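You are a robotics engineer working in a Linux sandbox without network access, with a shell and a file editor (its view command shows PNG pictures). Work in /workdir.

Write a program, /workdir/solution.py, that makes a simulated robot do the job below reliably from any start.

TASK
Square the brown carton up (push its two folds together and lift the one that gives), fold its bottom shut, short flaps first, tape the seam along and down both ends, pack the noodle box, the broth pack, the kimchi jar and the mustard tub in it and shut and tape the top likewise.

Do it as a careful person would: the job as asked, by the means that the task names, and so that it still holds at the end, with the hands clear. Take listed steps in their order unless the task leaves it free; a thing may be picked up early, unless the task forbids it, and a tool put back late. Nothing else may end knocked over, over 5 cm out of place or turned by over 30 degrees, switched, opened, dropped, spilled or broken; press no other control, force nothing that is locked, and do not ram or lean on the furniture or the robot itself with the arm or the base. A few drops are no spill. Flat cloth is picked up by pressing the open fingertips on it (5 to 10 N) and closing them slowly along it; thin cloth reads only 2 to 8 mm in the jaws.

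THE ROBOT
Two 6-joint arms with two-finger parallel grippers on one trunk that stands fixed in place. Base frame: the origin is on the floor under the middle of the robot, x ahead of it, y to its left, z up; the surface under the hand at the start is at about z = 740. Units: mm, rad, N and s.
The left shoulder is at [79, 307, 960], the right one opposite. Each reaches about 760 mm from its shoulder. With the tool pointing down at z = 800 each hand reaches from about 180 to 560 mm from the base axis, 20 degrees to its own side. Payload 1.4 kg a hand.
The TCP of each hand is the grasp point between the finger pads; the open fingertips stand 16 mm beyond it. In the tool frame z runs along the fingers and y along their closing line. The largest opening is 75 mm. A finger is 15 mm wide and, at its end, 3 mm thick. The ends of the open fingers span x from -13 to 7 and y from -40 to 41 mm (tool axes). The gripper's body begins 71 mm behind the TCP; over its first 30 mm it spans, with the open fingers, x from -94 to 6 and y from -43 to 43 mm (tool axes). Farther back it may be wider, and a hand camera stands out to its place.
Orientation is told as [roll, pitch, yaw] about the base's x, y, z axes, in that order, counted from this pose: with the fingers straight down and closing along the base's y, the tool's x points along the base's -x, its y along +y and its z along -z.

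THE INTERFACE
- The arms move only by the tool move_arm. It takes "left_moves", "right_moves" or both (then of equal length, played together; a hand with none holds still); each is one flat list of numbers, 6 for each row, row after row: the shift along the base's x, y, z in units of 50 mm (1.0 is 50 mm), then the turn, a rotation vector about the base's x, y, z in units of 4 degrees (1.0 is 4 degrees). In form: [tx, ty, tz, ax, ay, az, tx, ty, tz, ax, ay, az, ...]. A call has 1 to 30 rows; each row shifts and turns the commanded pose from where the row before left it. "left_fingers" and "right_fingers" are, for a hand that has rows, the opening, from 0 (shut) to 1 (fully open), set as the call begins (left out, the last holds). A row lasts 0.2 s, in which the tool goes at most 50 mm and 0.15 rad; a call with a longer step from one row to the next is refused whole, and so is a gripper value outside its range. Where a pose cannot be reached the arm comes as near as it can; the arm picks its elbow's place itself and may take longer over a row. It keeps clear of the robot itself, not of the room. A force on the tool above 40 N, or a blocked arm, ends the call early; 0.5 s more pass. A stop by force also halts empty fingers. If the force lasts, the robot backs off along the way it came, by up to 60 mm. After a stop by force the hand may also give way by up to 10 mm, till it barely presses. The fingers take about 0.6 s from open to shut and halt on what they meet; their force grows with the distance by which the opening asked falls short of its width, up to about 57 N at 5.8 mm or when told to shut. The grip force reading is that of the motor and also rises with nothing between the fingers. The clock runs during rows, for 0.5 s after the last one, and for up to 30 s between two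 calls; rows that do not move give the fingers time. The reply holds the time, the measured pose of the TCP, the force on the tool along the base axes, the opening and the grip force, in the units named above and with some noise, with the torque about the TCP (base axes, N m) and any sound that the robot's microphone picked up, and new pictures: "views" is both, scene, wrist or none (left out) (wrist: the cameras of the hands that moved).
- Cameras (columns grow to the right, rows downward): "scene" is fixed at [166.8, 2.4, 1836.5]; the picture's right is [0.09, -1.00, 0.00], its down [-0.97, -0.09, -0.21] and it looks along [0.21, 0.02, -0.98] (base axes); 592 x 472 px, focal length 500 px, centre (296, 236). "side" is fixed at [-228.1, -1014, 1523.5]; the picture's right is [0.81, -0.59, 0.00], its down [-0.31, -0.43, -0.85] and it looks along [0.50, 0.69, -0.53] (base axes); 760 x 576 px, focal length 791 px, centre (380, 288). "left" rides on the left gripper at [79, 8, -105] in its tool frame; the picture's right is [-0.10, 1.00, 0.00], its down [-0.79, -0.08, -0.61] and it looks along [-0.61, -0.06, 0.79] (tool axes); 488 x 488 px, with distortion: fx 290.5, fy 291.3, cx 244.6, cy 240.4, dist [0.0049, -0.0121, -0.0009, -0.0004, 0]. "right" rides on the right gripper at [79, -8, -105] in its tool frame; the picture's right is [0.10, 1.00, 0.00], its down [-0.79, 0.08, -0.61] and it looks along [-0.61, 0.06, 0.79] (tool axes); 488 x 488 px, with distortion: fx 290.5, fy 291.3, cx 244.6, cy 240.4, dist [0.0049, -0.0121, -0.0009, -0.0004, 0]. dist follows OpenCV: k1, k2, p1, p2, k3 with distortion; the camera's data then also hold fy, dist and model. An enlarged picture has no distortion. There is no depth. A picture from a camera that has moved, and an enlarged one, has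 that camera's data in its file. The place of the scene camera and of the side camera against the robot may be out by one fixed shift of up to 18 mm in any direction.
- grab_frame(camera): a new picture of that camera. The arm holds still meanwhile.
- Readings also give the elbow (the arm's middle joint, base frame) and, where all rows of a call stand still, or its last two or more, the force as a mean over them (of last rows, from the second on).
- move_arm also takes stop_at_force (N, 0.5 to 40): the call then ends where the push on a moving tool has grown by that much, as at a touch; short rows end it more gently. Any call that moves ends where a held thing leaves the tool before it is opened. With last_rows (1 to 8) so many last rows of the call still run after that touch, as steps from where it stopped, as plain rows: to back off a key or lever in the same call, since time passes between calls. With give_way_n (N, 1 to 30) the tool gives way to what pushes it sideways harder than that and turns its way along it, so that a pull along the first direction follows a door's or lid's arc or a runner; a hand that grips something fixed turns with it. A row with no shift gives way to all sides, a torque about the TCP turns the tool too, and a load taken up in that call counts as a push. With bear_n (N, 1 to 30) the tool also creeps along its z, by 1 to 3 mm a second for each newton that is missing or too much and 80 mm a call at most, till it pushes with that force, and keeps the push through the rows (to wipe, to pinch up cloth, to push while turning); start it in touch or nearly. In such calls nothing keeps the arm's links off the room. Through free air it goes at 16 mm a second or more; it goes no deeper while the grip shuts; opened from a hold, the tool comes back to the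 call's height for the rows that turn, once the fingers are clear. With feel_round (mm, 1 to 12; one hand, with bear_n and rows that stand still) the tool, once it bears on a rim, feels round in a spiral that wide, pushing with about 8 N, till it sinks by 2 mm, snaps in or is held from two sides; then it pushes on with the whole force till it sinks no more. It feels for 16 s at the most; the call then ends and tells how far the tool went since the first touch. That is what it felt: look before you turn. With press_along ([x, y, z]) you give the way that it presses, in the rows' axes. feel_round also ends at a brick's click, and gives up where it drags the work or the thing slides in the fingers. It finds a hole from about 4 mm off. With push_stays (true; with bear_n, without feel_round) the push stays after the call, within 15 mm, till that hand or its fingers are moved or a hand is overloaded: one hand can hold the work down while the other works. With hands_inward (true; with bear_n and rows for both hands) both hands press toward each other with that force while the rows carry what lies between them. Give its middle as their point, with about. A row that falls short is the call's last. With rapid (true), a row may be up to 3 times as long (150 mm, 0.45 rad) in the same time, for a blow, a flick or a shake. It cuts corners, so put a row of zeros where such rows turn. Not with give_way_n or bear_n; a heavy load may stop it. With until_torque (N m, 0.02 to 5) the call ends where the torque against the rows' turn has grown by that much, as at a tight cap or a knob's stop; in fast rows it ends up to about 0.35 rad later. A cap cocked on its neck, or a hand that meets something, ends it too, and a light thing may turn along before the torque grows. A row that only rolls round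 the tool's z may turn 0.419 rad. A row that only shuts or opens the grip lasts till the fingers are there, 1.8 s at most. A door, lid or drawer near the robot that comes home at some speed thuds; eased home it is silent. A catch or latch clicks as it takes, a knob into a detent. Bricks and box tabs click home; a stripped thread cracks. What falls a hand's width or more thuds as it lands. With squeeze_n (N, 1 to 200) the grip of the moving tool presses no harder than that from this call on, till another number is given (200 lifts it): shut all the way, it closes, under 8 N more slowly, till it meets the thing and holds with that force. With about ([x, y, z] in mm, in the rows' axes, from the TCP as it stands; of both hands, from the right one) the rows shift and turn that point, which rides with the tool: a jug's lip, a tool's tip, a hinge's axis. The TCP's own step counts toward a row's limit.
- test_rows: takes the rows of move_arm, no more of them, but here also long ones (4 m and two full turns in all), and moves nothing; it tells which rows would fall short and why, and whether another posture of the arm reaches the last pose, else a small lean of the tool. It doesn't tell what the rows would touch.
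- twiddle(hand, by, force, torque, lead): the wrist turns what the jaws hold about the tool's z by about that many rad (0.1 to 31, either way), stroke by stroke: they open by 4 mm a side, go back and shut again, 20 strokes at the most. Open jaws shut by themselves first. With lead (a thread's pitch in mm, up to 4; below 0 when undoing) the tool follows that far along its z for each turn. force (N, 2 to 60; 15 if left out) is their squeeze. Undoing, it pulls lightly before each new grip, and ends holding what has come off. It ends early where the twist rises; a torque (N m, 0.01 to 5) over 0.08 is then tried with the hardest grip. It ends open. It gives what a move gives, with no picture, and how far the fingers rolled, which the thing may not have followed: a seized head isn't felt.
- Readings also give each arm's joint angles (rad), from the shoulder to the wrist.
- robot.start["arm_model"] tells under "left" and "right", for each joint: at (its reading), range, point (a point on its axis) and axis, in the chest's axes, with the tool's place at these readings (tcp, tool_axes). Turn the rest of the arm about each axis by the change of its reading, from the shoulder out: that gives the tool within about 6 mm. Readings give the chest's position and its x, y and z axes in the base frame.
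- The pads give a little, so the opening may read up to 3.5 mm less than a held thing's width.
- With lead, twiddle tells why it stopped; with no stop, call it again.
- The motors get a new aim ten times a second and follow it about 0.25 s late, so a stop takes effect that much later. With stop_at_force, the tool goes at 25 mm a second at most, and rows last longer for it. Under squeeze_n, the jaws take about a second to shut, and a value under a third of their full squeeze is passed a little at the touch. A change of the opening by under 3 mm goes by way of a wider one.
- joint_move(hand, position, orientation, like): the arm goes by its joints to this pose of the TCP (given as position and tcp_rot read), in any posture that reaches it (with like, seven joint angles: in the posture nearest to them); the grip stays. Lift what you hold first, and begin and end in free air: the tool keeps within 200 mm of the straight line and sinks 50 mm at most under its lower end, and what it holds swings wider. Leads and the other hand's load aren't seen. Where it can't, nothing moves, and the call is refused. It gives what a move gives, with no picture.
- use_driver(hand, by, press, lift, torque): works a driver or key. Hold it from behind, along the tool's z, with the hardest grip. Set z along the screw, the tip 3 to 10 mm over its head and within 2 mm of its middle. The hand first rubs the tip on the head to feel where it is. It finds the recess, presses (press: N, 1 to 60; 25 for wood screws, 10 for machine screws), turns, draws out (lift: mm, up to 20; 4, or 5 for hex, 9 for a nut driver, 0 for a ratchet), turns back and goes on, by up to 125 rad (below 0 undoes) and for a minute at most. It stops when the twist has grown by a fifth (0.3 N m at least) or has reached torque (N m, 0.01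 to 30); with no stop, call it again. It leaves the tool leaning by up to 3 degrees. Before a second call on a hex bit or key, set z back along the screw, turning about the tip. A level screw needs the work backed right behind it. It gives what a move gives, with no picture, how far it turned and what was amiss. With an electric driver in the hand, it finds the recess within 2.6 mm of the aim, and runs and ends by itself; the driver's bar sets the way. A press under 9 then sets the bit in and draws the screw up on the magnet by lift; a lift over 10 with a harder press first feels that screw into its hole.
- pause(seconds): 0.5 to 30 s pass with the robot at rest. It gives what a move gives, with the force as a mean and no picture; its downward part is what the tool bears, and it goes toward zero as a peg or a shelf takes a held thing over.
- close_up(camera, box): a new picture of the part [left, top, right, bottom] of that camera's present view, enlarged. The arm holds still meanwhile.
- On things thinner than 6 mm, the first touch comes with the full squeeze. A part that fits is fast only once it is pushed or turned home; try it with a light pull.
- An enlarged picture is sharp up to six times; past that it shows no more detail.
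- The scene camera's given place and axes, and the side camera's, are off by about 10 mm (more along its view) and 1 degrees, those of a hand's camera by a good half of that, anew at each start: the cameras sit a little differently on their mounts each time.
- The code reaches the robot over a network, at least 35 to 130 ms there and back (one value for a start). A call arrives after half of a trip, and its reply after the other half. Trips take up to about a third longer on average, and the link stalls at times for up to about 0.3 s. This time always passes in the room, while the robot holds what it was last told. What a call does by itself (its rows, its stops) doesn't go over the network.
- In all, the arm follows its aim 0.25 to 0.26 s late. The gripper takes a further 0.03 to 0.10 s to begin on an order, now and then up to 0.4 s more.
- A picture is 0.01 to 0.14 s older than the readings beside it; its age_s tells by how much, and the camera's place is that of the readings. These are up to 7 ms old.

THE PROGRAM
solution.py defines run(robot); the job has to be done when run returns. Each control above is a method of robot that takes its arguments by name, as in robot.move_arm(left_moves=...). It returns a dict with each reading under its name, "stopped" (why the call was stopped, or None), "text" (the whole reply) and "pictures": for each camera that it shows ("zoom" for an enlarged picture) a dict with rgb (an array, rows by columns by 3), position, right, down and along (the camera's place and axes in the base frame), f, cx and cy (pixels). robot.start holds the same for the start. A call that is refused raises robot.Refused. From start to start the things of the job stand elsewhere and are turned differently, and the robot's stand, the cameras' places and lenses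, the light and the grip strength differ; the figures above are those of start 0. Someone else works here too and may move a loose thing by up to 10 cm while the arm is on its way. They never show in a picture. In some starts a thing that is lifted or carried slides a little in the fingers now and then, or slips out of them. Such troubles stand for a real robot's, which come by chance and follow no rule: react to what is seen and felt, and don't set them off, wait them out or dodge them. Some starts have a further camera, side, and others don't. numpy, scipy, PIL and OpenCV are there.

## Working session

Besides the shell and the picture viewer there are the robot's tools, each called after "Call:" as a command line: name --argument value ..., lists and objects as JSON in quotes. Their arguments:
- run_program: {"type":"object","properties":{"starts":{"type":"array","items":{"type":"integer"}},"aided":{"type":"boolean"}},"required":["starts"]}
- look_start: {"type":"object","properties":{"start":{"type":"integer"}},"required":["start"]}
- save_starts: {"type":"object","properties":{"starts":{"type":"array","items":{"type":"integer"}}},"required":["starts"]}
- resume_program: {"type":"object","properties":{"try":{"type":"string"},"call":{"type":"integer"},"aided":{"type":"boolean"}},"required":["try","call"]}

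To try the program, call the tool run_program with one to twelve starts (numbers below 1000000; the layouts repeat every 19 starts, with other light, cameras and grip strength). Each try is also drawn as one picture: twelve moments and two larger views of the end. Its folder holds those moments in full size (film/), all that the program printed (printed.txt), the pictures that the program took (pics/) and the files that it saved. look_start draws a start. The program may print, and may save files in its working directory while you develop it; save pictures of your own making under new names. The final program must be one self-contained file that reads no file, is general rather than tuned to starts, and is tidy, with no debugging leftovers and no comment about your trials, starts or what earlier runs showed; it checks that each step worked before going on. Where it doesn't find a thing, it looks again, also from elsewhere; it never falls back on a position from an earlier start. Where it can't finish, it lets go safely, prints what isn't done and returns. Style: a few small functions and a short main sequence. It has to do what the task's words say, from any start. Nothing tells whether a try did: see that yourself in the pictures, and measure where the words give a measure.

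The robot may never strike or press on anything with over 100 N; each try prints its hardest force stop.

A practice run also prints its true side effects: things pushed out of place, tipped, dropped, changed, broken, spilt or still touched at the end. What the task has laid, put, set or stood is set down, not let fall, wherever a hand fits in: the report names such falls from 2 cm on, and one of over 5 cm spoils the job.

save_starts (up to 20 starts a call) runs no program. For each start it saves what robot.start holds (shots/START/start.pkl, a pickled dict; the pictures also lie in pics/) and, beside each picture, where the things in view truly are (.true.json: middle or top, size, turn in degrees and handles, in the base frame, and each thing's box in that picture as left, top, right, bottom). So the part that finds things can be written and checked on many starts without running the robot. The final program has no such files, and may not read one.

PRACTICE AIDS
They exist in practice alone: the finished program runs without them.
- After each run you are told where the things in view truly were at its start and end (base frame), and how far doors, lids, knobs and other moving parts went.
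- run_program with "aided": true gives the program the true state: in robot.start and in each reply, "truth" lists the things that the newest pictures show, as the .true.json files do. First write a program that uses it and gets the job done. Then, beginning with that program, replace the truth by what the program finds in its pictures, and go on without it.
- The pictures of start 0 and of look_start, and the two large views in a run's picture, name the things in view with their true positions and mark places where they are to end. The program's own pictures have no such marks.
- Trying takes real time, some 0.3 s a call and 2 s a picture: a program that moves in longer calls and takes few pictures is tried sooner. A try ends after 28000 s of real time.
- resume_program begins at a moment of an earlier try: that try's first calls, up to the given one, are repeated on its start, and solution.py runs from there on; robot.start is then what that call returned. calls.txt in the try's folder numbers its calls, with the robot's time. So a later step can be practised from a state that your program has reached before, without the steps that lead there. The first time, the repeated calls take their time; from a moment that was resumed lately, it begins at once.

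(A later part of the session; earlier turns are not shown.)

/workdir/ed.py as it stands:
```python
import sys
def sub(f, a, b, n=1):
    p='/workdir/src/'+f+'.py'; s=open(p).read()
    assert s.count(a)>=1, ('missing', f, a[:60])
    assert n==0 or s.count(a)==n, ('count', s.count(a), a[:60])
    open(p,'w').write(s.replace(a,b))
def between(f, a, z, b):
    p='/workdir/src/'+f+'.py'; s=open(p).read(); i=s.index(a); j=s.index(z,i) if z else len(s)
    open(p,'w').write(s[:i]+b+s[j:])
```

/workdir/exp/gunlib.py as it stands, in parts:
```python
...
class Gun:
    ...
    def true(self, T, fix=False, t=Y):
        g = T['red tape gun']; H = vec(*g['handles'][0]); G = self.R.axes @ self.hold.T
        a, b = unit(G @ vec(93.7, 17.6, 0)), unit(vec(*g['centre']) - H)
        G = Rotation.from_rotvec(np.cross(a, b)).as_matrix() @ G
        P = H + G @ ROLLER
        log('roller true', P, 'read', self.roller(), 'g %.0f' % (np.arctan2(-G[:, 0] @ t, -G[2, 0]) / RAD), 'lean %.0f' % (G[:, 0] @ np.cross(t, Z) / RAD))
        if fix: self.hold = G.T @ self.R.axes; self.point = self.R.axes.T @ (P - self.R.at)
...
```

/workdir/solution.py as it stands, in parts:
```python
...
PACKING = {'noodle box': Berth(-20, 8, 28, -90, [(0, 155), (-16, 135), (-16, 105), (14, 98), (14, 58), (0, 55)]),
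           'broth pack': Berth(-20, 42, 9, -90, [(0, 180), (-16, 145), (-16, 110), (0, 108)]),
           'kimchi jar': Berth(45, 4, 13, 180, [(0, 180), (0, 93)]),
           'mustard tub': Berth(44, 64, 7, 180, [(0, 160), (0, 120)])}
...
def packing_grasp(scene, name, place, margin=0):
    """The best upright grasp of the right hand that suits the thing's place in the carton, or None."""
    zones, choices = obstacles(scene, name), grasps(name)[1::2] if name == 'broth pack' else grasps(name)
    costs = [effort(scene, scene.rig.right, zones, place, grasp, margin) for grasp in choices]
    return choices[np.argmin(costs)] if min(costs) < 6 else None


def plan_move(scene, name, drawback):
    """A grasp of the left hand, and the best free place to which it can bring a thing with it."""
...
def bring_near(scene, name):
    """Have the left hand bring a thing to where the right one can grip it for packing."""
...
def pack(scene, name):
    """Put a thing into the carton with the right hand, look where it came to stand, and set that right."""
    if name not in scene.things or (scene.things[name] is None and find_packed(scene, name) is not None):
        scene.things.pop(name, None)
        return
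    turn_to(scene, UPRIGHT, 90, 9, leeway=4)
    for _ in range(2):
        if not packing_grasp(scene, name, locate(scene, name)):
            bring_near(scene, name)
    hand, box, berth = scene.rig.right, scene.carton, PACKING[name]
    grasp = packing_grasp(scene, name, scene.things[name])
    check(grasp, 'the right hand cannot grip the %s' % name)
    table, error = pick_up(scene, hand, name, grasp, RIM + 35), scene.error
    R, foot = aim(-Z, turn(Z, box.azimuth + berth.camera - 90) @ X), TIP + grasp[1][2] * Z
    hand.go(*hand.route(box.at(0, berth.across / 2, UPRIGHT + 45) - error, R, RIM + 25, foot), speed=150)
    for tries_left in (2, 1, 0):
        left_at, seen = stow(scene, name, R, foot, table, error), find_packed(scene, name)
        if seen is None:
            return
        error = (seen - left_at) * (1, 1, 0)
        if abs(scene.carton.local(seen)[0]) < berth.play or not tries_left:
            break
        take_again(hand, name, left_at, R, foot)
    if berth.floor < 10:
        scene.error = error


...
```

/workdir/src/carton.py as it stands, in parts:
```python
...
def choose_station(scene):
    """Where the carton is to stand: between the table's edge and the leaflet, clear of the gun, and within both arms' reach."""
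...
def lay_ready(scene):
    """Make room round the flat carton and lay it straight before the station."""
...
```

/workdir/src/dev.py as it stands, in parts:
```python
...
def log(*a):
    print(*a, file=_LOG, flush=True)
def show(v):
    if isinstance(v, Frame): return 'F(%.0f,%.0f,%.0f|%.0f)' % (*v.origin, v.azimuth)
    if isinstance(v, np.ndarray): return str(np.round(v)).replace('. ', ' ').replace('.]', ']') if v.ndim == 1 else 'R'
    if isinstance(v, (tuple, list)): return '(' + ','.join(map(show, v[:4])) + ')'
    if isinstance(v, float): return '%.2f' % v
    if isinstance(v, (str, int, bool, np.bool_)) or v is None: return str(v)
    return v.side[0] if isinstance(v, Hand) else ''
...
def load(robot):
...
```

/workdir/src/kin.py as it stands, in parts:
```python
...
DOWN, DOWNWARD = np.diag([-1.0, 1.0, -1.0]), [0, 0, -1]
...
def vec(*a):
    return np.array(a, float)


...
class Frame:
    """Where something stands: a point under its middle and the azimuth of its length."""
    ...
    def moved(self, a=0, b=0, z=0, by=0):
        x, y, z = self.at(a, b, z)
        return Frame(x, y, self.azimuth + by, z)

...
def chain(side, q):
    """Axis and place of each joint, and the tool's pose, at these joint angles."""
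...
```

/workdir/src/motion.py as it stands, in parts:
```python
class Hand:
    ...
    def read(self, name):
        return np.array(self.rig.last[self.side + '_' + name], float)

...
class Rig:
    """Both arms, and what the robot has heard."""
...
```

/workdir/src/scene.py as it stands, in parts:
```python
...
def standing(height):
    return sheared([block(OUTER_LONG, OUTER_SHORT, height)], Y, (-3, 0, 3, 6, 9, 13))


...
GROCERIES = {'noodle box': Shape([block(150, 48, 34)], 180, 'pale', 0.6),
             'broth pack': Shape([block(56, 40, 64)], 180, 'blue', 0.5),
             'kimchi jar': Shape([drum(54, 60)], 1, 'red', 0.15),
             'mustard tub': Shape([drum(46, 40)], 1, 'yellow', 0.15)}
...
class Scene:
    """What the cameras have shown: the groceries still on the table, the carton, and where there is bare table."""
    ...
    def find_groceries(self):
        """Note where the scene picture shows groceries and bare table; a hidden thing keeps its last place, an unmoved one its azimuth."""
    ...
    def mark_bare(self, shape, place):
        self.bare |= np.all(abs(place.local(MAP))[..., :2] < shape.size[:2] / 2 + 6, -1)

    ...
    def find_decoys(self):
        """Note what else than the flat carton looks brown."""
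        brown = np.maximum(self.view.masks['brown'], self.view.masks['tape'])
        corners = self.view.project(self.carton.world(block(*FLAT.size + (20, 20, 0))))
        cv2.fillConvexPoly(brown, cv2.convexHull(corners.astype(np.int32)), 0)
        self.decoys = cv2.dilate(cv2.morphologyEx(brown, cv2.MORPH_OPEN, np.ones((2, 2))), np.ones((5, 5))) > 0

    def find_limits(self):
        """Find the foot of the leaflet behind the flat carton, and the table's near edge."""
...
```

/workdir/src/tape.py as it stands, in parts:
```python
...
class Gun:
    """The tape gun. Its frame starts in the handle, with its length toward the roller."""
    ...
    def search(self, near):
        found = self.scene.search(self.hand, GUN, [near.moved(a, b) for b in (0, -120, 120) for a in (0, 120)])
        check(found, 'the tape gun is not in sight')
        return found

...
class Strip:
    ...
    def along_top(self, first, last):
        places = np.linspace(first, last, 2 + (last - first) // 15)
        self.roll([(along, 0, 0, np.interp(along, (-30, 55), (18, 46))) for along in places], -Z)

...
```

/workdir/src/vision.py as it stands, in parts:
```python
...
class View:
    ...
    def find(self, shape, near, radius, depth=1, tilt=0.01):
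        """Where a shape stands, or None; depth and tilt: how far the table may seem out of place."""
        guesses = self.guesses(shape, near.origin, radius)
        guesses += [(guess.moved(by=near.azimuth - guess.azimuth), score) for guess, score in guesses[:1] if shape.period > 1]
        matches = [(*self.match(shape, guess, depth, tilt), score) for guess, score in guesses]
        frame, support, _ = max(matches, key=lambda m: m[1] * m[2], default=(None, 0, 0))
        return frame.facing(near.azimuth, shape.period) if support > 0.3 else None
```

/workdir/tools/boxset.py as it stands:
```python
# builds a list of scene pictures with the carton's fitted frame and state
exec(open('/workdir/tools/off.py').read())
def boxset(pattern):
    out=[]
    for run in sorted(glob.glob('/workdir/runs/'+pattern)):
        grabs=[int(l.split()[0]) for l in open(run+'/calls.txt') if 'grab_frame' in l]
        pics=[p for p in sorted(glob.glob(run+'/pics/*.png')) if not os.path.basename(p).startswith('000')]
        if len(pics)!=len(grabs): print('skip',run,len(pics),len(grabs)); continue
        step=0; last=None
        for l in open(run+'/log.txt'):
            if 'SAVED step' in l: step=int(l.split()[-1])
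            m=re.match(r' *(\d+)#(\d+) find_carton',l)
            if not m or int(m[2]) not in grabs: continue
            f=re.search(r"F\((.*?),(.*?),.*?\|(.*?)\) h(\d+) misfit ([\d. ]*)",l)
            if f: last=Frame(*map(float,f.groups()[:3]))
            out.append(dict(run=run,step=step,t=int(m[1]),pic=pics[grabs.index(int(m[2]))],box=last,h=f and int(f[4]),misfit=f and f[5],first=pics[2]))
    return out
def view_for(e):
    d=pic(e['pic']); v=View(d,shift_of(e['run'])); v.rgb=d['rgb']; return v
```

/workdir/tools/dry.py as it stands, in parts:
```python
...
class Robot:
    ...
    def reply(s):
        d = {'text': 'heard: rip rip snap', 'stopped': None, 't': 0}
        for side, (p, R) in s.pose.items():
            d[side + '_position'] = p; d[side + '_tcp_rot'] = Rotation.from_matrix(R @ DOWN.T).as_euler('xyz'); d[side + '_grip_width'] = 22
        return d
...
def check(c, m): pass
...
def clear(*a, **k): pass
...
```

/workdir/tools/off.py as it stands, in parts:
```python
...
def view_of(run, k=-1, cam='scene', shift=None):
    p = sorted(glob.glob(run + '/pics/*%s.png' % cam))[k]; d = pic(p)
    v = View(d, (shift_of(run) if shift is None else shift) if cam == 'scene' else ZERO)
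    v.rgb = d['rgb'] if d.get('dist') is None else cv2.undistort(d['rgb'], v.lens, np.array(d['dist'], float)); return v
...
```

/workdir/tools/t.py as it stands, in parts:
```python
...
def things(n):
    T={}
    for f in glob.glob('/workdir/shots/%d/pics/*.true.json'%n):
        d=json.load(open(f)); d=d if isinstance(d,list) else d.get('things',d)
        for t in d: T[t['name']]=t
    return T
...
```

```bash
cd /workdir && sed -i 's/(-30, 55), (18, 46)/(-30, 55), (18, 43)/' src/tape.py && ls -lt tools | head -20; grep -l "plan_move\|bring_near" tools/*.py /tmp/*.py 2>/dev/null
```

```text
total 132
-rw-r--r-- 1 agent agent 4364 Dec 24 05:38 dry.py
-rw-r--r-- 1 agent agent 1122 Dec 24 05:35 boxset.py
-rw-r--r-- 1 agent agent 1944 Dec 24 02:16 off.py
-rw-r--r-- 1 agent agent  541 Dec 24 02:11 names.py
-rw-r--r-- 1 agent agent 1563 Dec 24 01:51 v3.py
-rw-r--r-- 1 agent agent 1899 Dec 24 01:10 v2.py
-rw-r--r-- 1 agent agent 1293 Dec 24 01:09 v1.py
-rw-r--r-- 1 agent agent 1219 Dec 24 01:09 vlib.py
-rw-r--r-- 1 agent agent  582 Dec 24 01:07 showdata.py
-rw-r--r-- 1 agent agent 1544 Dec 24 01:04 camerr.py
-rw-r--r-- 1 agent agent 1367 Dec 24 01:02 tapekin6.py
-rw-r--r-- 1 agent agent 1477 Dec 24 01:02 tapekin5.py
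-rw-r--r-- 1 agent agent 1787 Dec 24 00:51 packkin.py
-rw-r--r-- 1 agent agent 1371 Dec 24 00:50 wristpic.py
-rw-r--r-- 1 agent agent 1528 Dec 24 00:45 t.py
-rw-r--r-- 1 agent agent 1202 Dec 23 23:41 tapekin4.py
-rw-r--r-- 1 agent agent 2539 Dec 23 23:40 tapekin3.py
-rw-r--r-- 1 agent agent 1252 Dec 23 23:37 tapekin2.py
-rw-r--r-- 1 agent agent 2284 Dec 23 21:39 coll.py
/tmp/e1.py
```

```bash
cd /workdir && cat /tmp/e1.py | head -50; python3 - <<'E'
import json
T=json.load(open('/workdir/shots/3/pics/000_scene.true.json')); print(T.keys() if isinstance(T,dict) else len(T))
for k,v in T.items(): print(k, [t['name'] for t in v] if isinstance(v,list) and v and isinstance(v[0],dict) else str(v)[:100])
E
```

```text
exec(open('/workdir/ed.py').read())
# --- rig
sub('motion', """    def picture(self, camera):""", """    def pause(self, seconds):
        self.last = self.robot.pause(seconds=seconds)

    def listen(self, sound):
        \"\"\"How often a sound was heard since the last listening.\"\"\"
        count, self.heard = self.heard.count(sound), []
        return count

    def picture(self, camera):""")
sub('carton', "rig.robot.pause(seconds=8)", "rig.pause(8)", 2)
sub('carton', "rig.robot.pause(seconds=3)", "rig.pause(3)")
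# --- vision
sub('vision', "'blue': warm < -0.17, 'yellow': (green > 0.16) & (warm > 0.2)}", "'blue': warm < -0.17, 'yellow': (green > 0.16) & (warm > 0.2), 'warmth': warm}")
sub('vision', """    def fit(self, parts,""", """    def slide(self, points, normals, offsets, mask, step):
        \"\"\"The offset that puts most points of an outline on the border of a mask, and their share.\"\"\"
        pixels = self.project(points + offsets[:, None])
        shares = (self.sample(mask, pixels - step * normals) * (1 - self.sample(mask, pixels + step * normals))).mean(1)
        return offsets[shares.argmax()], shares.max()

    def fit(self, parts,""")
between('scene', "    points, normals = view.outline([p + tips", "    fits = [view.fit", """    rough, _ = view.slide(*view.outline([p + tips @ R.T for p, R in poses]), grid(48, 48, 3), 'grey', 2)
""")
sub('kin', "class Frame:", """def grid(length, width, step):
    \"\"\"Level offsets of up to a length and a width either way.\"\"\"
    return np.array(list(product(np.arange(-length, length + 0.1, step), np.arange(-width, width + 0.1, step), [0])))


class Frame:""")
sub('scene', "if fits[best][0] < 7:", "if fits[best][0] < 8.5:")
sub('scene', """    def find_groceries(self):""", """    def shows_tape(self):
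        \"\"\"Whether the last picture shows tape all along the middle of the carton's top.\"\"\"
        points = np.array([[self.carton.at(a, b, self.shape.size[2]) for a in range(-90, 91, 10)] for b in (0, -50, 50)])
        seam, *beside = self.view.sample('warmth', self.view.project(points))
        return np.percentile(seam - np.mean(beside, 0), 20) > 0.12

    def find_inside(self, shape, place):
        \"\"\"Where near a place a thing stands in the carton, by the far edges of its top; or None.\"\"\"
        def fitted(by):
            points, normals = self.view.outline([place.moved(by=by).world(shape.parts[0])])
            top = points[:, 2] > place.origin[2] + shape.size[2] - 1
            return self.view.slide(points[top], normals[top], grid(36, 24, 1.5) @ self.carton.axes.T, shape.colour, 1.2)

        offset, share = max(map(fitted, (0, -3, 3, -6, 6)), key=lambda fit: fit[1])
        return place.origin + offset if share > 0.3 else None

    def find_groceries(self):""")
sub('scene', "        self.rig, self.shift, self.view = rig, ZERO, None\n", "        self.rig, self.shift, self.error, self.view = rig, ZERO, ZERO, None\n")
# --- packing
dict_keys(['time_s', 'things'])
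time_s 0.0
things ['brown carton', 'noodle box', 'brown carton inside', 'broth pack', 'kimchi jar', 'mustard tub', 'tie ring', 'brown carton left wall', 'brown carton left top flap', 'brown carton front top flap', 'brown carton left bottom flap', 'brown carton front bottom flap', 'brown carton back wall', 'brown carton back top flap', 'splash pan', 'brown carton back bottom flap']
```

```bash
cd /workdir && cat > tools/plan.py <<'E'
# offline planning test: the groceries are teleported with noise
exec(open('/workdir/tools/boxset.py').read())
import time
class Robot:
    Refused = KeyError
    def __init__(s):
        s.start = {'t': 0}
        for side, sg in (('left', 1), ('right', -1)):
            p, R = chain(side, vec(sg * 1.1, -0.25, 1.65, 1.35, 0, 0))[1]
            s.start[side + '_position'] = p; s.start[side + '_tcp_rot'] = Rotation.from_matrix(R @ DOWN.T).as_euler('xyz')
rng = np.random.default_rng(int(sys.argv[1]) if len(sys.argv) > 1 else 0)
OUT = []
def move_aside(scene, name, drawback):
    t = time.time(); grasp, place = plan_move(scene, name, drawback)
    OUT.append('%s>%d,%d(%.0f%s)' % (name[:3], *place.origin[:2], grasp[0], ' %.0fs' % (time.time() - t) if time.time() - t > 3 else ''))
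    scene.things[name] = Frame(*place.origin[:2] + rng.normal(0, 4, 2), place.azimuth + rng.normal(0, 2))
    scene.mark_bare(GROCERIES[name], scene.things[name]); scene.room = 5 * distance_transform_edt(scene.bare)
def drag(scene, goal): scene.carton = goal; OUT.append('drag')
def persist(scene, step, *a): step(scene, *a)
Scene.find_carton = lambda s, *a: s.carton
runs = {}
for run in sorted(glob.glob('/workdir/runs/06[5-9]_*') + glob.glob('/workdir/runs/07*_*')):
    L = open(run + '/log.txt').read() if os.path.exists(run + '/log.txt') else ''
    if 'survey  ->' in L and 'resumed' not in L: runs[int(run.split('start')[1]) % 19] = run, L
for k, (run, L) in sorted(runs.items()):
    sc = Scene(Rig(Robot())); sc.view = view_of(run, 3); OUT.clear()
    f = sc.view.find(FLAT, sc.carton, 300); sc.carton = Frame(*f.origin[:2], f.azimuth)
    sc.find_limits(); sc.find_decoys(); sc.mark_bare(FLAT, sc.carton); sc.find_groceries()
    m = re.search(r"wrist red tape F\((.*?),(.*?),.*?\|(.*?)\)", L)
    sc.gun = Gun.__new__(Gun); sc.gun.home = Frame(*map(float, m.groups())); choose_station(sc)
    for n in sc.things:
        if sc.things[n] is None:
            m = re.search(r"wrist %s F\((.*?),(.*?),.*?\|(.*?)\)" % n[:8], L); sc.things[n] = Frame(*map(float, m.groups())); sc.mark_bare(GROCERIES[n], sc.things[n])
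    try:
        lay_ready(sc); OUT.append('|')
        sc.carton = sc.station.moved(*rng.normal(0, 8, 2)); sc.shape = standing(190)[1]
        for name in PACKING:
            for _ in range(2):
                if not packing_grasp(sc, name, sc.things[name]): bring_near(sc, name)
            check(packing_grasp(sc, name, sc.things[name]), 'cannot grip ' + name); sc.things.pop(name); OUT.append(';')
    except Failed as e: OUT.append('FAILED ' + str(e))
    print(k, run[-11:], show(sc.station), ' '.join(OUT), flush=True)
E
time python3 tools/plan.py
```

```text
0 070_start38 F(400,-170,740|90.0) mus>488,156(3 9s) kim>524,84(0 6s) bro>572,156(0 3s) drag FAILED there is no room for the noodle box
1 070_start39 F(400,-161,740|90.0) mus>452,180(0) kim>452,264(0 5s) bro>452,348(0) drag | noo>320,24(0) ; bro>296,180(0) bro>296,180(0) ; kim>296,180(0 3s) ; mus>308,168(0 3s) ;
2 070_start21 F(400,-170,740|90.0) noo>488,144(0) bro>260,96(0) kim>368,84(0 8s) drag | noo>284,0(0 3s) ; ; ; mus>440,84(2 4s) mus>440,84(0) FAILED cannot grip mustard tub
3 069_start22 F(400,-170,740|90.0) kim>404,120(0) noo>284,120(0 3s) drag | ; bro>344,60(0) ; kim>392,120(0) kim>392,120(0) ; mus>404,108(0 4s) ;
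4 067_start23 F(400,-170,740|90.0) noo>404,120(0) mus>512,252(0 8s) drag | noo>392,120(0) ; bro>404,12(9) ; kim>392,120(0 4s) ; mus>392,120(0 5s) ;
5 068_start24 F(400,-154,740|90.0) bro>296,156(0) mus>512,180(0) drag | noo>416,48(0) ; ; kim>428,84(3 4s) ; mus>428,96(0 3s) ;
6 070_start25 F(400,-121,740|90.0) bro>296,180(0) drag | noo>380,84(0) ; ; kim>428,72(2 6s) ; mus>380,132(0 6s) ;
7 070_start26 F(400,-170,740|90.0) kim>488,180(0) bro>536,240(0 3s) drag | noo>356,96(0) ; bro>356,72(0) ; kim>404,108(0) ; mus>416,96(0 4s) ;
8 068_start27 F(400,-87,740|90.0) kim>368,276(0) noo>488,288(3 4s) drag | noo>380,132(3 4s) ; bro>332,96(1) ; kim>296,180(0) ; mus>248,192(0) ;
9 070_start28 F(400,-170,740|90.0) bro>308,132(0) kim>500,204(0 6s) drag | noo>440,72(0) ; ; kim>416,96(0 4s) ; mus>440,84(3 8s) ;
10 070_start29 F(400,-170,740|90.0) noo>368,120(0) kim>512,252(0 8s) drag | noo>368,120(0) ; bro>392,48(3) bro>380,60(0) ; kim>392,120(0 4s) ; mus>428,96(0 4s) mus>416,96(0) ;
11 068_start30 F(384,-181,740|90.0) noo>296,108(0) kim>452,84(0 5s) bro>476,228(0) drag | ; bro>332,132(0) ; kim>428,84(0) ; mus>380,132(0) ;
12 070_start31 F(430,-146,740|90.0) mus>500,132(2) noo>572,156(0 3s) drag | kim>356,144(0) FAILED there is no room for the noodle box
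13 070_start32 F(400,-170,740|90.0) bro>488,240(0) drag | noo>392,36(0) ; bro>440,72(0) ; kim>440,72(2 3s) ; mus>428,72(0 5s) ;
14 070_start33 F(400,-170,740|90.0) bro>464,264(0) drag | noo>308,108(0) ; bro>320,156(0) ; kim>440,48(0 5s) ; mus>332,168(0 6s) ;
15 070_start34 F(400,-164,740|90.0) noo>452,348(0) kim>380,192(0) drag | noo>404,60(0) ; bro>416,96(0) ; kim>380,120(0) ; mus>368,144(0) ;
16 070_start35 F(398,-171,740|90.0) mus>332,120(0 4s) bro>236,96(0) drag | noo>452,60(0) ; ; ; ;
17 068_start36 F(389,-177,740|90.0) noo>500,264(0 3s) kim>428,156(0 8s) drag | noo>296,48(0 3s) ; ; kim>428,84(0) ; mus>428,96(0) mus>428,84(0) ;
18 067_start37 F(377,-186,740|90.0) kim>404,228(0 8s) bro>200,204(0 4s) drag | ; bro>260,120(0) ; kim>380,132(0) ; mus>428,96(0) ;
real	7m46.376s
user	7m45.623s
sys	0m0.266s
```

```bash
cd /workdir && wc -l src/*.py && cat src/goods.py
```

```text
  274 src/carton.py
  205 src/dev.py
  241 src/goods.py
  189 src/kin.py
   93 src/main.py
  209 src/motion.py
  190 src/scene.py
  269 src/tape.py
  159 src/vision.py
 1829 total


# ---------------------------------------------------------------- handling the groceries

def filled(*parts):
    """The corners of convex parts and points between them."""
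    return np.unique(np.vstack([(part + (part[:, None] - part) * k / 3).reshape(-1, 3) for part in parts for k in (0, 1)]), axis=0)


HAND_BODY = filled(block(102, 86, 23, vec(-47, 0, -85)), block(34, 50, 34, vec(80, 0, -139)), block(70, 70, 100, vec(-44, 0, -230)))
OPEN_FINGERS = np.vstack([filled(finger(side, OPENING)[1::2]) for side in (-1, 1)] + [block(101, 124, 10, vec(-45, 0, -62))])
OPEN_HAND = np.vstack([HAND_BODY, OPEN_FINGERS])
GRIP_DEPTH, SQUEEZE, CARRY_HEIGHT, RIM = 19, 18, 875, TABLE + UPRIGHT + FLAP

# Where each thing goes: toward the robot from the carton's middle, the height of what it stands on, how far it may
# be off along the carton for the short flaps to pass, and the azimuth of the hand's camera. Then the fingertips' way in,
# along the carton and above the table: the hand is nearly as long as the carton, so each of its ends enters by a sidestep.
Berth = namedtuple('Berth', 'across floor play camera way')
PACKING = {'noodle box': Berth(-20, 8, 28, -90, [(0, 155), (-16, 135), (-16, 105), (14, 98), (14, 58), (0, 55)]),
           'broth pack': Berth(-20, 42, 9, -90, [(0, 180), (-16, 145), (-16, 110), (0, 108)]),
           'kimchi jar': Berth(45, 4, 13, 180, [(0, 180), (0, 93)]),
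           'mustard tub': Berth(44, 64, 7, 180, [(0, 160), (0, 120)])}


def footprint(name, place):
    length, width, _ = GROCERIES[name].size
    if GROCERIES[name].period == 1:
        return place.world(np.vstack([drum(length * k / 2, 0)[::2] for k in range(3)]))
    return place.world(np.array([(a, b, 0) for a in np.linspace(-0.5, 0.5, 11) * length for b in np.linspace(-0.5, 0.5, 4) * width]))


def obstacles(scene, but):
    """The carton, the robot's platform and the groceries other than one."""
    zones = [PLATFORM, Zone(scene.carton, *scene.shape.size)]
    for name, place in scene.things.items():
        if name != but and place:
            length, width, height = GROCERIES[name].size
            round_one = GROCERIES[name].period == 1
            zones.append(Zone(place, 0, 0, height, width / 2) if round_one else Zone(place, length, width, height))
    return zones


def grasps(name, leans=(0,), rolls=(0,)):
    """Ways to grip a thing from above, each as its awkwardness, the fingertips' place and the tool's axes in its frame."""
    length, _, height = GROCERIES[name].size
    step = 20 if GROCERIES[name].period == 1 else 180 if length > OPENING else 90
    return [(lean / 10 + abs(roll) / 2, (height - GRIP_DEPTH - lean / 5) * Z,
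             turn(Z, azimuth) @ turn(Y, -lean) @ turn(X, roll) @ DOWN)
            for lean, roll, azimuth in product(leans, rolls, range(0, 360, step))]


def effort(scene, hand, zones, place, grasp, margin=0):
    """How awkward a grasp is at a place, by its lean and by what the hand comes near; infinite where it cannot be made."""
    awkward, P, R = grasp[0], place.world(grasp[1]), place.axes @ grasp[2]
    if not hand.reaches(P, R, margin=margin):
        return np.inf
    points = P + (OPEN_HAND - TIP) @ R.T
    gap = min(points[:, 2].min() - TABLE, *[zone.gap(points) - margin for zone in zones])
    behind = (scene.leaflet.local(points) @ vec(1, 0, -0.45)).max()
    return np.inf if gap < 3 else awkward + max(15 - gap, 0) / 2 + np.clip(behind + 15, 0, 50) / 5


def packing_grasp(scene, name, place, margin=0):
    """The best upright grasp of the right hand that suits the thing's place in the carton, or None."""
    zones, choices = obstacles(scene, name), grasps(name)[1::2] if name == 'broth pack' else grasps(name)
    costs = [effort(scene, scene.rig.right, zones, place, grasp, margin) for grasp in choices]
    return choices[np.argmin(costs)] if min(costs) < 6 else None


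def plan_move(scene, name, drawback):
    """A grasp of the left hand, and the best free place to which it can bring a thing with it."""
    hand, start, zones = scene.rig.left, scene.things[name], obstacles(scene, name)
    picks = [(effort(scene, hand, zones, start, grasp), grasp) for grasp in grasps(name, range(0, 51, 10), (0, -10, 10))]
    picks = sorted((pick for pick in picks if pick[0] < np.inf), key=lambda pick: pick[0])[:12]
    check(picks, 'the %s cannot be gripped where it stands' % name)
    best = (np.inf, None, None)
    spots = sorted(product(range(200, 640, 12), range(-60, 420, 12)), key=lambda spot: start.distance(Frame(*spot)))
    for spot, by in product(spots, sorted(range(-90, 91, 15), key=abs)):
        place = Frame(*spot, start.azimuth + by)
        way = start.distance(place) / 60 + abs(by) / 60 + max(norm(place.origin[:2] - SHOULDER['left'][:2]) - 440, 0) / 20
        if way + picks[0][0] >= best[0]:
            continue
        points = footprint(name, place)
        room = min(scene.room_at(points), min(zone.gap(points) for zone in zones) - 6)
        way += drawback(place) + max(24 - room, 0) / 2 if room > 9 else np.inf
        for cost, grasp in picks:
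            if way + cost < best[0]:
                cost += way + effort(scene, hand, zones, place, grasp) - grasp[0]
                best = min(best, (cost, grasp, place), key=lambda plan: plan[0])
    check(best[1], 'there is no room for the %s' % name)
    return best[1:]


def locate(scene, name):
    """Where a thing stands; if the scene camera has not seen it, the left hand goes looking."""
    if scene.things[name] is None:
        places = [Frame(x, scene.carton.origin[1] + y) for y in (260, 430) for x in (380, 560, 260)]
        scene.things[name] = scene.search(scene.rig.left, GROCERIES[name], places)
        check(scene.things[name], 'the %s is not in sight' % name)
    return scene.things[name]


def pick_up(scene, hand, name, grasp, height):
    """Close in on a thing by the hand's camera and grip it; gives how high the table is by that hand's readings."""
    shape, place = GROCERIES[name], scene.things[name]

    def behind(distance):
        R = place.axes @ grasp[2]
        P = place.world(grasp[1]) - distance * R[:, 2]
        return P, hand.leaned(P, R)

    hand.go(*hand.route(*behind(70), height), jaws=OPENING)
    for radius, leeway, distances in ((130, 35, (70, 32)), (30, 15, (32, 0))):
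        seen = scene.close_view(hand).find(shape, place, radius, 20, 3)
        scene.things[name] = seen and Frame(*seen.origin[:2], seen.azimuth)
        check(seen and seen.distance(place) < leeway and abs(seen.azimuth - place.azimuth) < 20, 'the %s is not where it was' % name)
        place = Frame(*seen.origin[:2], seen.azimuth, np.clip(seen.origin[2], TABLE - 1, TABLE + 10))
        hand.go(*[hand.pose(*behind(distance)) for distance in distances], speed=90)
    hand.grip(0, rows=7, squeeze_n=SQUEEZE)
    width = shape.size[np.argmax(abs(grasp[2][:2, 1]))]
    check(abs(hand.width - width) < 7, 'the fingers missed the %s' % name)
    hand.holds, hand.source = name, behind(0)
    return place.origin[2]


def let_go(hand, drop, highest=np.inf):
    """Lower what a hand holds till it stands, which it should within a drop, and open the jaws a little."""
    check(hand.width > 25, 'the %s slipped out of the fingers' % hand.holds)
    check(hand.lower(drop, 4)[2] < highest, 'the %s would not go down to its place' % hand.holds)
    hand.grip(hand.width + 10, rows=3)
    hand.holds = None


def put_back(hand):
    """Set what a hand holds down where it was picked up."""
    P, R = hand.source
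    hand.go(*hand.route(P + 12 * Z, R, max(hand.where()[2], RIM + 80)), speed=120)
    let_go(hand, 40)


def move_aside(scene, name, drawback):
    hand = scene.rig.left
    locate(scene, name)
    grasp, place = plan_move(scene, name, drawback)
    table = pick_up(scene, hand, name, grasp, CARRY_HEIGHT)
    P, R = place.world(grasp[1]) + (table - TABLE + 12) * Z, place.axes @ grasp[2]
    hand.go(*hand.route(P, R, P[2] + 70), speed=150)
    let_go(hand, 40)
    scene.things[name] = place
    hand.leave(-45 * R[:, 2], speed=100)
    hand.go(*hand.rise(CARRY_HEIGHT))
    scene.find_carton()


def clear(scene, zones, keep=()):
    """Move the groceries that stand in these zones, if possible to where they will not be in the way again."""
    def gap(name, place, zones):
        return min(zone.gap(footprint(name, place)) for zone in zones)

    def drawback(place):
        return np.inf if gap(name, place, zones + [turning_zone(scene)]) < 10 else 4 * (gap(name, place, [handover_zone(scene)]) < 10)

    for name in sorted(scene.things, key=lambda name: -locate(scene, name).origin[1]):
        if name not in keep and gap(name, scene.things[name], zones) == 0:
            persist(scene, move_aside, name, drawback)


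def turning_zone(scene):
    return Zone(scene.station, 0, 0, margin=165)


def handover_zone(scene):
    return Zone(scene.station.moved(205, 50), 90, 170)


def bring_near(scene, name):
    """Have the left hand bring a thing to where the right one can grip it for packing."""
    def drawback(place):
        return 0 if place.origin[1] < 200 and packing_grasp(scene, name, place, 8) else np.inf

    try:
        plan_move(scene, name, drawback)
    except Failed:
        clear(scene, [handover_zone(scene)], keep=[name])
    move_aside(scene, name, drawback)


def find_packed(scene, name):
    berth = PACKING[name]
    return scene.find_inside(GROCERIES[name], scene.carton.moved(0, berth.across, berth.floor, 90 * (name == 'broth pack')))


def stow(scene, name, R, foot, table, error):
    """Lower a thing to its berth, allowing for an error of the hand's readings; gives where these put it."""
    hand, berth = scene.rig.right, PACKING[name]
    way = [scene.carton.at(along, berth.across, table - TABLE + z) - error for along, z in berth.way]
    way = [P for P in way[:-1] if P[2] < hand.where()[2] + 15] + way[-1:]
    hand.go(*[hand.pose(P, hand.leaned(P, R)) for P in way], speed=80)
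    standing = table + berth.floor + (foot - TIP)[2]
    let_go(hand, hand.where()[2] - standing + 25, standing + 24)
    scene.things.pop(name, None)
    left_at = hand.where(foot)
    hand.go(*hand.rise(RIM + 35), speed=120)
    scene.find_carton()
    return left_at


def take_again(hand, name, P, R, foot):
    """Grip a thing in the carton where the hand left it, and lift it a little."""
    hand.go(*hand.route(P + 30 * Z, R, RIM + 15, foot), jaws=hand.width + 5)
    hand.go(hand.pose(P + 3 * Z, R, point=foot), speed=60)
    hand.grip(0, rows=7, squeeze_n=SQUEEZE)
    hand.holds, hand.source = name, (hand.where(), R)
    hand.shift(20 * Z, speed=60)


def pack(scene, name):
    """Put a thing into the carton with the right hand, look where it came to stand, and set that right."""
    if name not in scene.things or (scene.things[name] is None and find_packed(scene, name) is not None):
        scene.things.pop(name, None)
        return
    turn_to(scene, UPRIGHT, 90, 9, leeway=4)
    for _ in range(2):
        if not packing_grasp(scene, name, locate(scene, name)):
            bring_near(scene, name)
    hand, box, berth = scene.rig.right, scene.carton, PACKING[name]
    grasp = packing_grasp(scene, name, scene.things[name])
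    check(grasp, 'the right hand cannot grip the %s' % name)
    table, error = pick_up(scene, hand, name, grasp, RIM + 35), scene.error
    R, foot = aim(-Z, turn(Z, box.azimuth + berth.camera - 90) @ X), TIP + grasp[1][2] * Z
    hand.go(*hand.route(box.at(0, berth.across / 2, UPRIGHT + 45) - error, R, RIM + 25, foot), speed=150)
    for tries_left in (2, 1, 0):
        left_at, seen = stow(scene, name, R, foot, table, error), find_packed(scene, name)
        if seen is None:
            return
        error = (seen - left_at) * (1, 1, 0)
        if abs(scene.carton.local(seen)[0]) < berth.play or not tries_left:
            break
        take_again(hand, name, left_at, R, foot)
    if berth.floor < 10:
        scene.error = error
```

```bash
cd /workdir && cat src/main.py && cat tools/plan.py && cat build.sh exp/steps2.py
```

```text
# ---------------------------------------------------------------- the job

TRIES = 5


def back_off(scene):
    """After a mishap: set down what is still held, and take the hands up and away."""
    scene.rig.pause(1)
    for hand in scene.rig.hands:
        if hand.holds and hand.width > 15:
            put_back(hand) if hand.holds in GROCERIES else scene.gun.put_down()
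        elif hand.holds in scene.things:
            scene.things[hand.holds] = None
        hand.holds, hand.weight = None, 0
        if not hand.parked:
            hand.relax()
            hand.grip(max(hand.width + 12, 30))
            hand.leave(-45 * hand.axes[:, 2], speed=100)
            hand.go(*hand.rise(TABLE + scene.shape.size[2] + 60))
    scene.rig.park()


def attempt(scene, step, *args):
    """Do a step; after a mishap, back off and give False."""
    try:
        step(scene, *args)
        return True
    except (Failed, scene.rig.robot.Refused) as mishap:
        print('Mishap:', mishap)
        back_off(scene)
        return False


def persist(scene, step, *args):
    """Do a step that checks itself; if it fails, look again and repeat it."""
    for _ in range(TRIES):
        if attempt(scene, step, *args):
            return
        if scene.station:
            scene.find_carton()
    raise Failed('it failed %d times' % TRIES)


def change(scene, after, step, *args):
    """Do a step till the carton is seen in the state that it should leave it in."""
    before = scene.state
    for _ in range(TRIES):
        scene.find_carton(*((after, before) if attempt(scene, step, *args) else (before, after)))
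        if scene.state is after:
            return
    raise Failed('the carton stayed as it was')


def survey(scene):
    """Place the scene camera, and find the carton, the groceries, the table's limits and the tape gun."""
    scene.place_camera()
    scene.look()
    flat = scene.view.find(FLAT, scene.carton, 300)
    check(flat, 'the flat carton is not in sight')
    scene.carton = Frame(*flat.origin[:2], flat.azimuth)
    scene.find_limits()
    scene.find_decoys()
    scene.mark_bare(FLAT, scene.carton)
    scene.find_groceries()
    scene.gun = Gun(scene)
    choose_station(scene)


JOB = [('find the things', persist, survey),
       ('square the carton up', change, lying(UPTURNED), square_up),
       ('stand it bottom up', change, standing(UPTURNED + FLAP), stand_up, UPTURNED),
       ('fold the short bottom flaps', persist, fold_short_flaps, UPTURNED),
       ('fold the long bottom flaps', persist, fold_long_flaps, UPTURNED),
       ('tape the bottom', persist, tape, UPTURNED, 6),
       ('turn the carton over', turn_over),
       *[('pack the ' + name, persist, pack, name) for name in PACKING],
       ('fold the short top flaps', persist, fold_short_flaps, UPRIGHT),
       ('fold the long top flaps', persist, fold_long_flaps, UPRIGHT),
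       ('tape the top', persist, tape, UPRIGHT, 9),
       ('put the tape gun back', persist, put_gun_back)]


def run(robot):
    scene = Scene(Rig(robot))
    for k, (_, driver, *step) in enumerate(JOB):
        try:
            driver(scene, *step)
        except (Failed, robot.Refused) as mishap:
            print('Stopped, as %s. Not done: %s.' % (mishap, ', '.join(words for words, *_ in JOB[k:])))
            attempt(scene, back_off)
            return
# offline planning test: the groceries are teleported with noise
exec(open('/workdir/tools/boxset.py').read())
import time
class Robot:
    Refused = KeyError
    def __init__(s):
        s.start = {'t': 0}
        for side, sg in (('left', 1), ('right', -1)):
            p, R = chain(side, vec(sg * 1.1, -0.25, 1.65, 1.35, 0, 0))[1]
            s.start[side + '_position'] = p; s.start[side + '_tcp_rot'] = Rotation.from_matrix(R @ DOWN.T).as_euler('xyz')
rng = np.random.default_rng(int(sys.argv[1]) if len(sys.argv) > 1 else 0)
OUT = []
def move_aside(scene, name, drawback):
    t = time.time(); grasp, place = plan_move(scene, name, drawback)
    OUT.append('%s>%d,%d(%.0f%s)' % (name[:3], *place.origin[:2], grasp[0], ' %.0fs' % (time.time() - t) if time.time() - t > 3 else ''))
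    scene.things[name] = Frame(*place.origin[:2] + rng.normal(0, 4, 2), place.azimuth + rng.normal(0, 2))
    scene.mark_bare(GROCERIES[name], scene.things[name]); scene.room = 5 * distance_transform_edt(scene.bare)
def drag(scene, goal): scene.carton = goal; OUT.append('drag')
def persist(scene, step, *a): step(scene, *a)
Scene.find_carton = lambda s, *a: s.carton
runs = {}
for run in sorted(glob.glob('/workdir/runs/06[5-9]_*') + glob.glob('/workdir/runs/07*_*')):
    L = open(run + '/log.txt').read() if os.path.exists(run + '/log.txt') else ''
    if 'survey  ->' in L and 'resumed' not in L: runs[int(run.split('start')[1]) % 19] = run, L
for k, (run, L) in sorted(runs.items()):
    sc = Scene(Rig(Robot())); sc.view = view_of(run, 3); OUT.clear()
    f = sc.view.find(FLAT, sc.carton, 300); sc.carton = Frame(*f.origin[:2], f.azimuth)
    sc.find_limits(); sc.find_decoys(); sc.mark_bare(FLAT, sc.carton); sc.find_groceries()
    m = re.search(r"wrist red tape F\((.*?),(.*?),.*?\|(.*?)\)", L)
    sc.gun = Gun.__new__(Gun); sc.gun.home = Frame(*map(float, m.groups())); choose_station(sc)
    for n in sc.things:
        if sc.things[n] is None:
            m = re.search(r"wrist %s F\((.*?),(.*?),.*?\|(.*?)\)" % n[:8], L); sc.things[n] = Frame(*map(float, m.groups())); sc.mark_bare(GROCERIES[n], sc.things[n])
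    try:
        lay_ready(sc); OUT.append('|')
        sc.carton = sc.station.moved(*rng.normal(0, 8, 2)); sc.shape = standing(190)[1]
        for name in PACKING:
            for _ in range(2):
                if not packing_grasp(sc, name, sc.things[name]): bring_near(sc, name)
            check(packing_grasp(sc, name, sc.things[name]), 'cannot grip ' + name); sc.things.pop(name); OUT.append(';')
    except Failed as e: OUT.append('FAILED ' + str(e))
    print(k, run[-11:], show(sc.station), ' '.join(OUT), flush=True)
#!/bin/bash
# build.sh [final | extra files...] : concatenates src files into solution.py
cd /workdir; S="src/kin.py src/motion.py src/vision.py src/scene.py src/goods.py src/carton.py src/tape.py src/main.py"
if [ "$1" = final ]; then cat $S > solution.py; else cat $S src/dev.py "$@" > solution.py; fi
mkdir -p /tmp/chk; cd /tmp/chk; python3 -c "import runpy; assert runpy.run_path('/workdir/solution.py')['run']" && python3 /workdir/tools/names.py && echo built
def _ends(scene):
    if int(os.getcwd().split('start')[-1]) % 3 == 1:
        try: photograph_ends(scene)
        except Exception as e: log('ends failed', e); back_off(scene)
run = stepper(after={13: _ends})
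```

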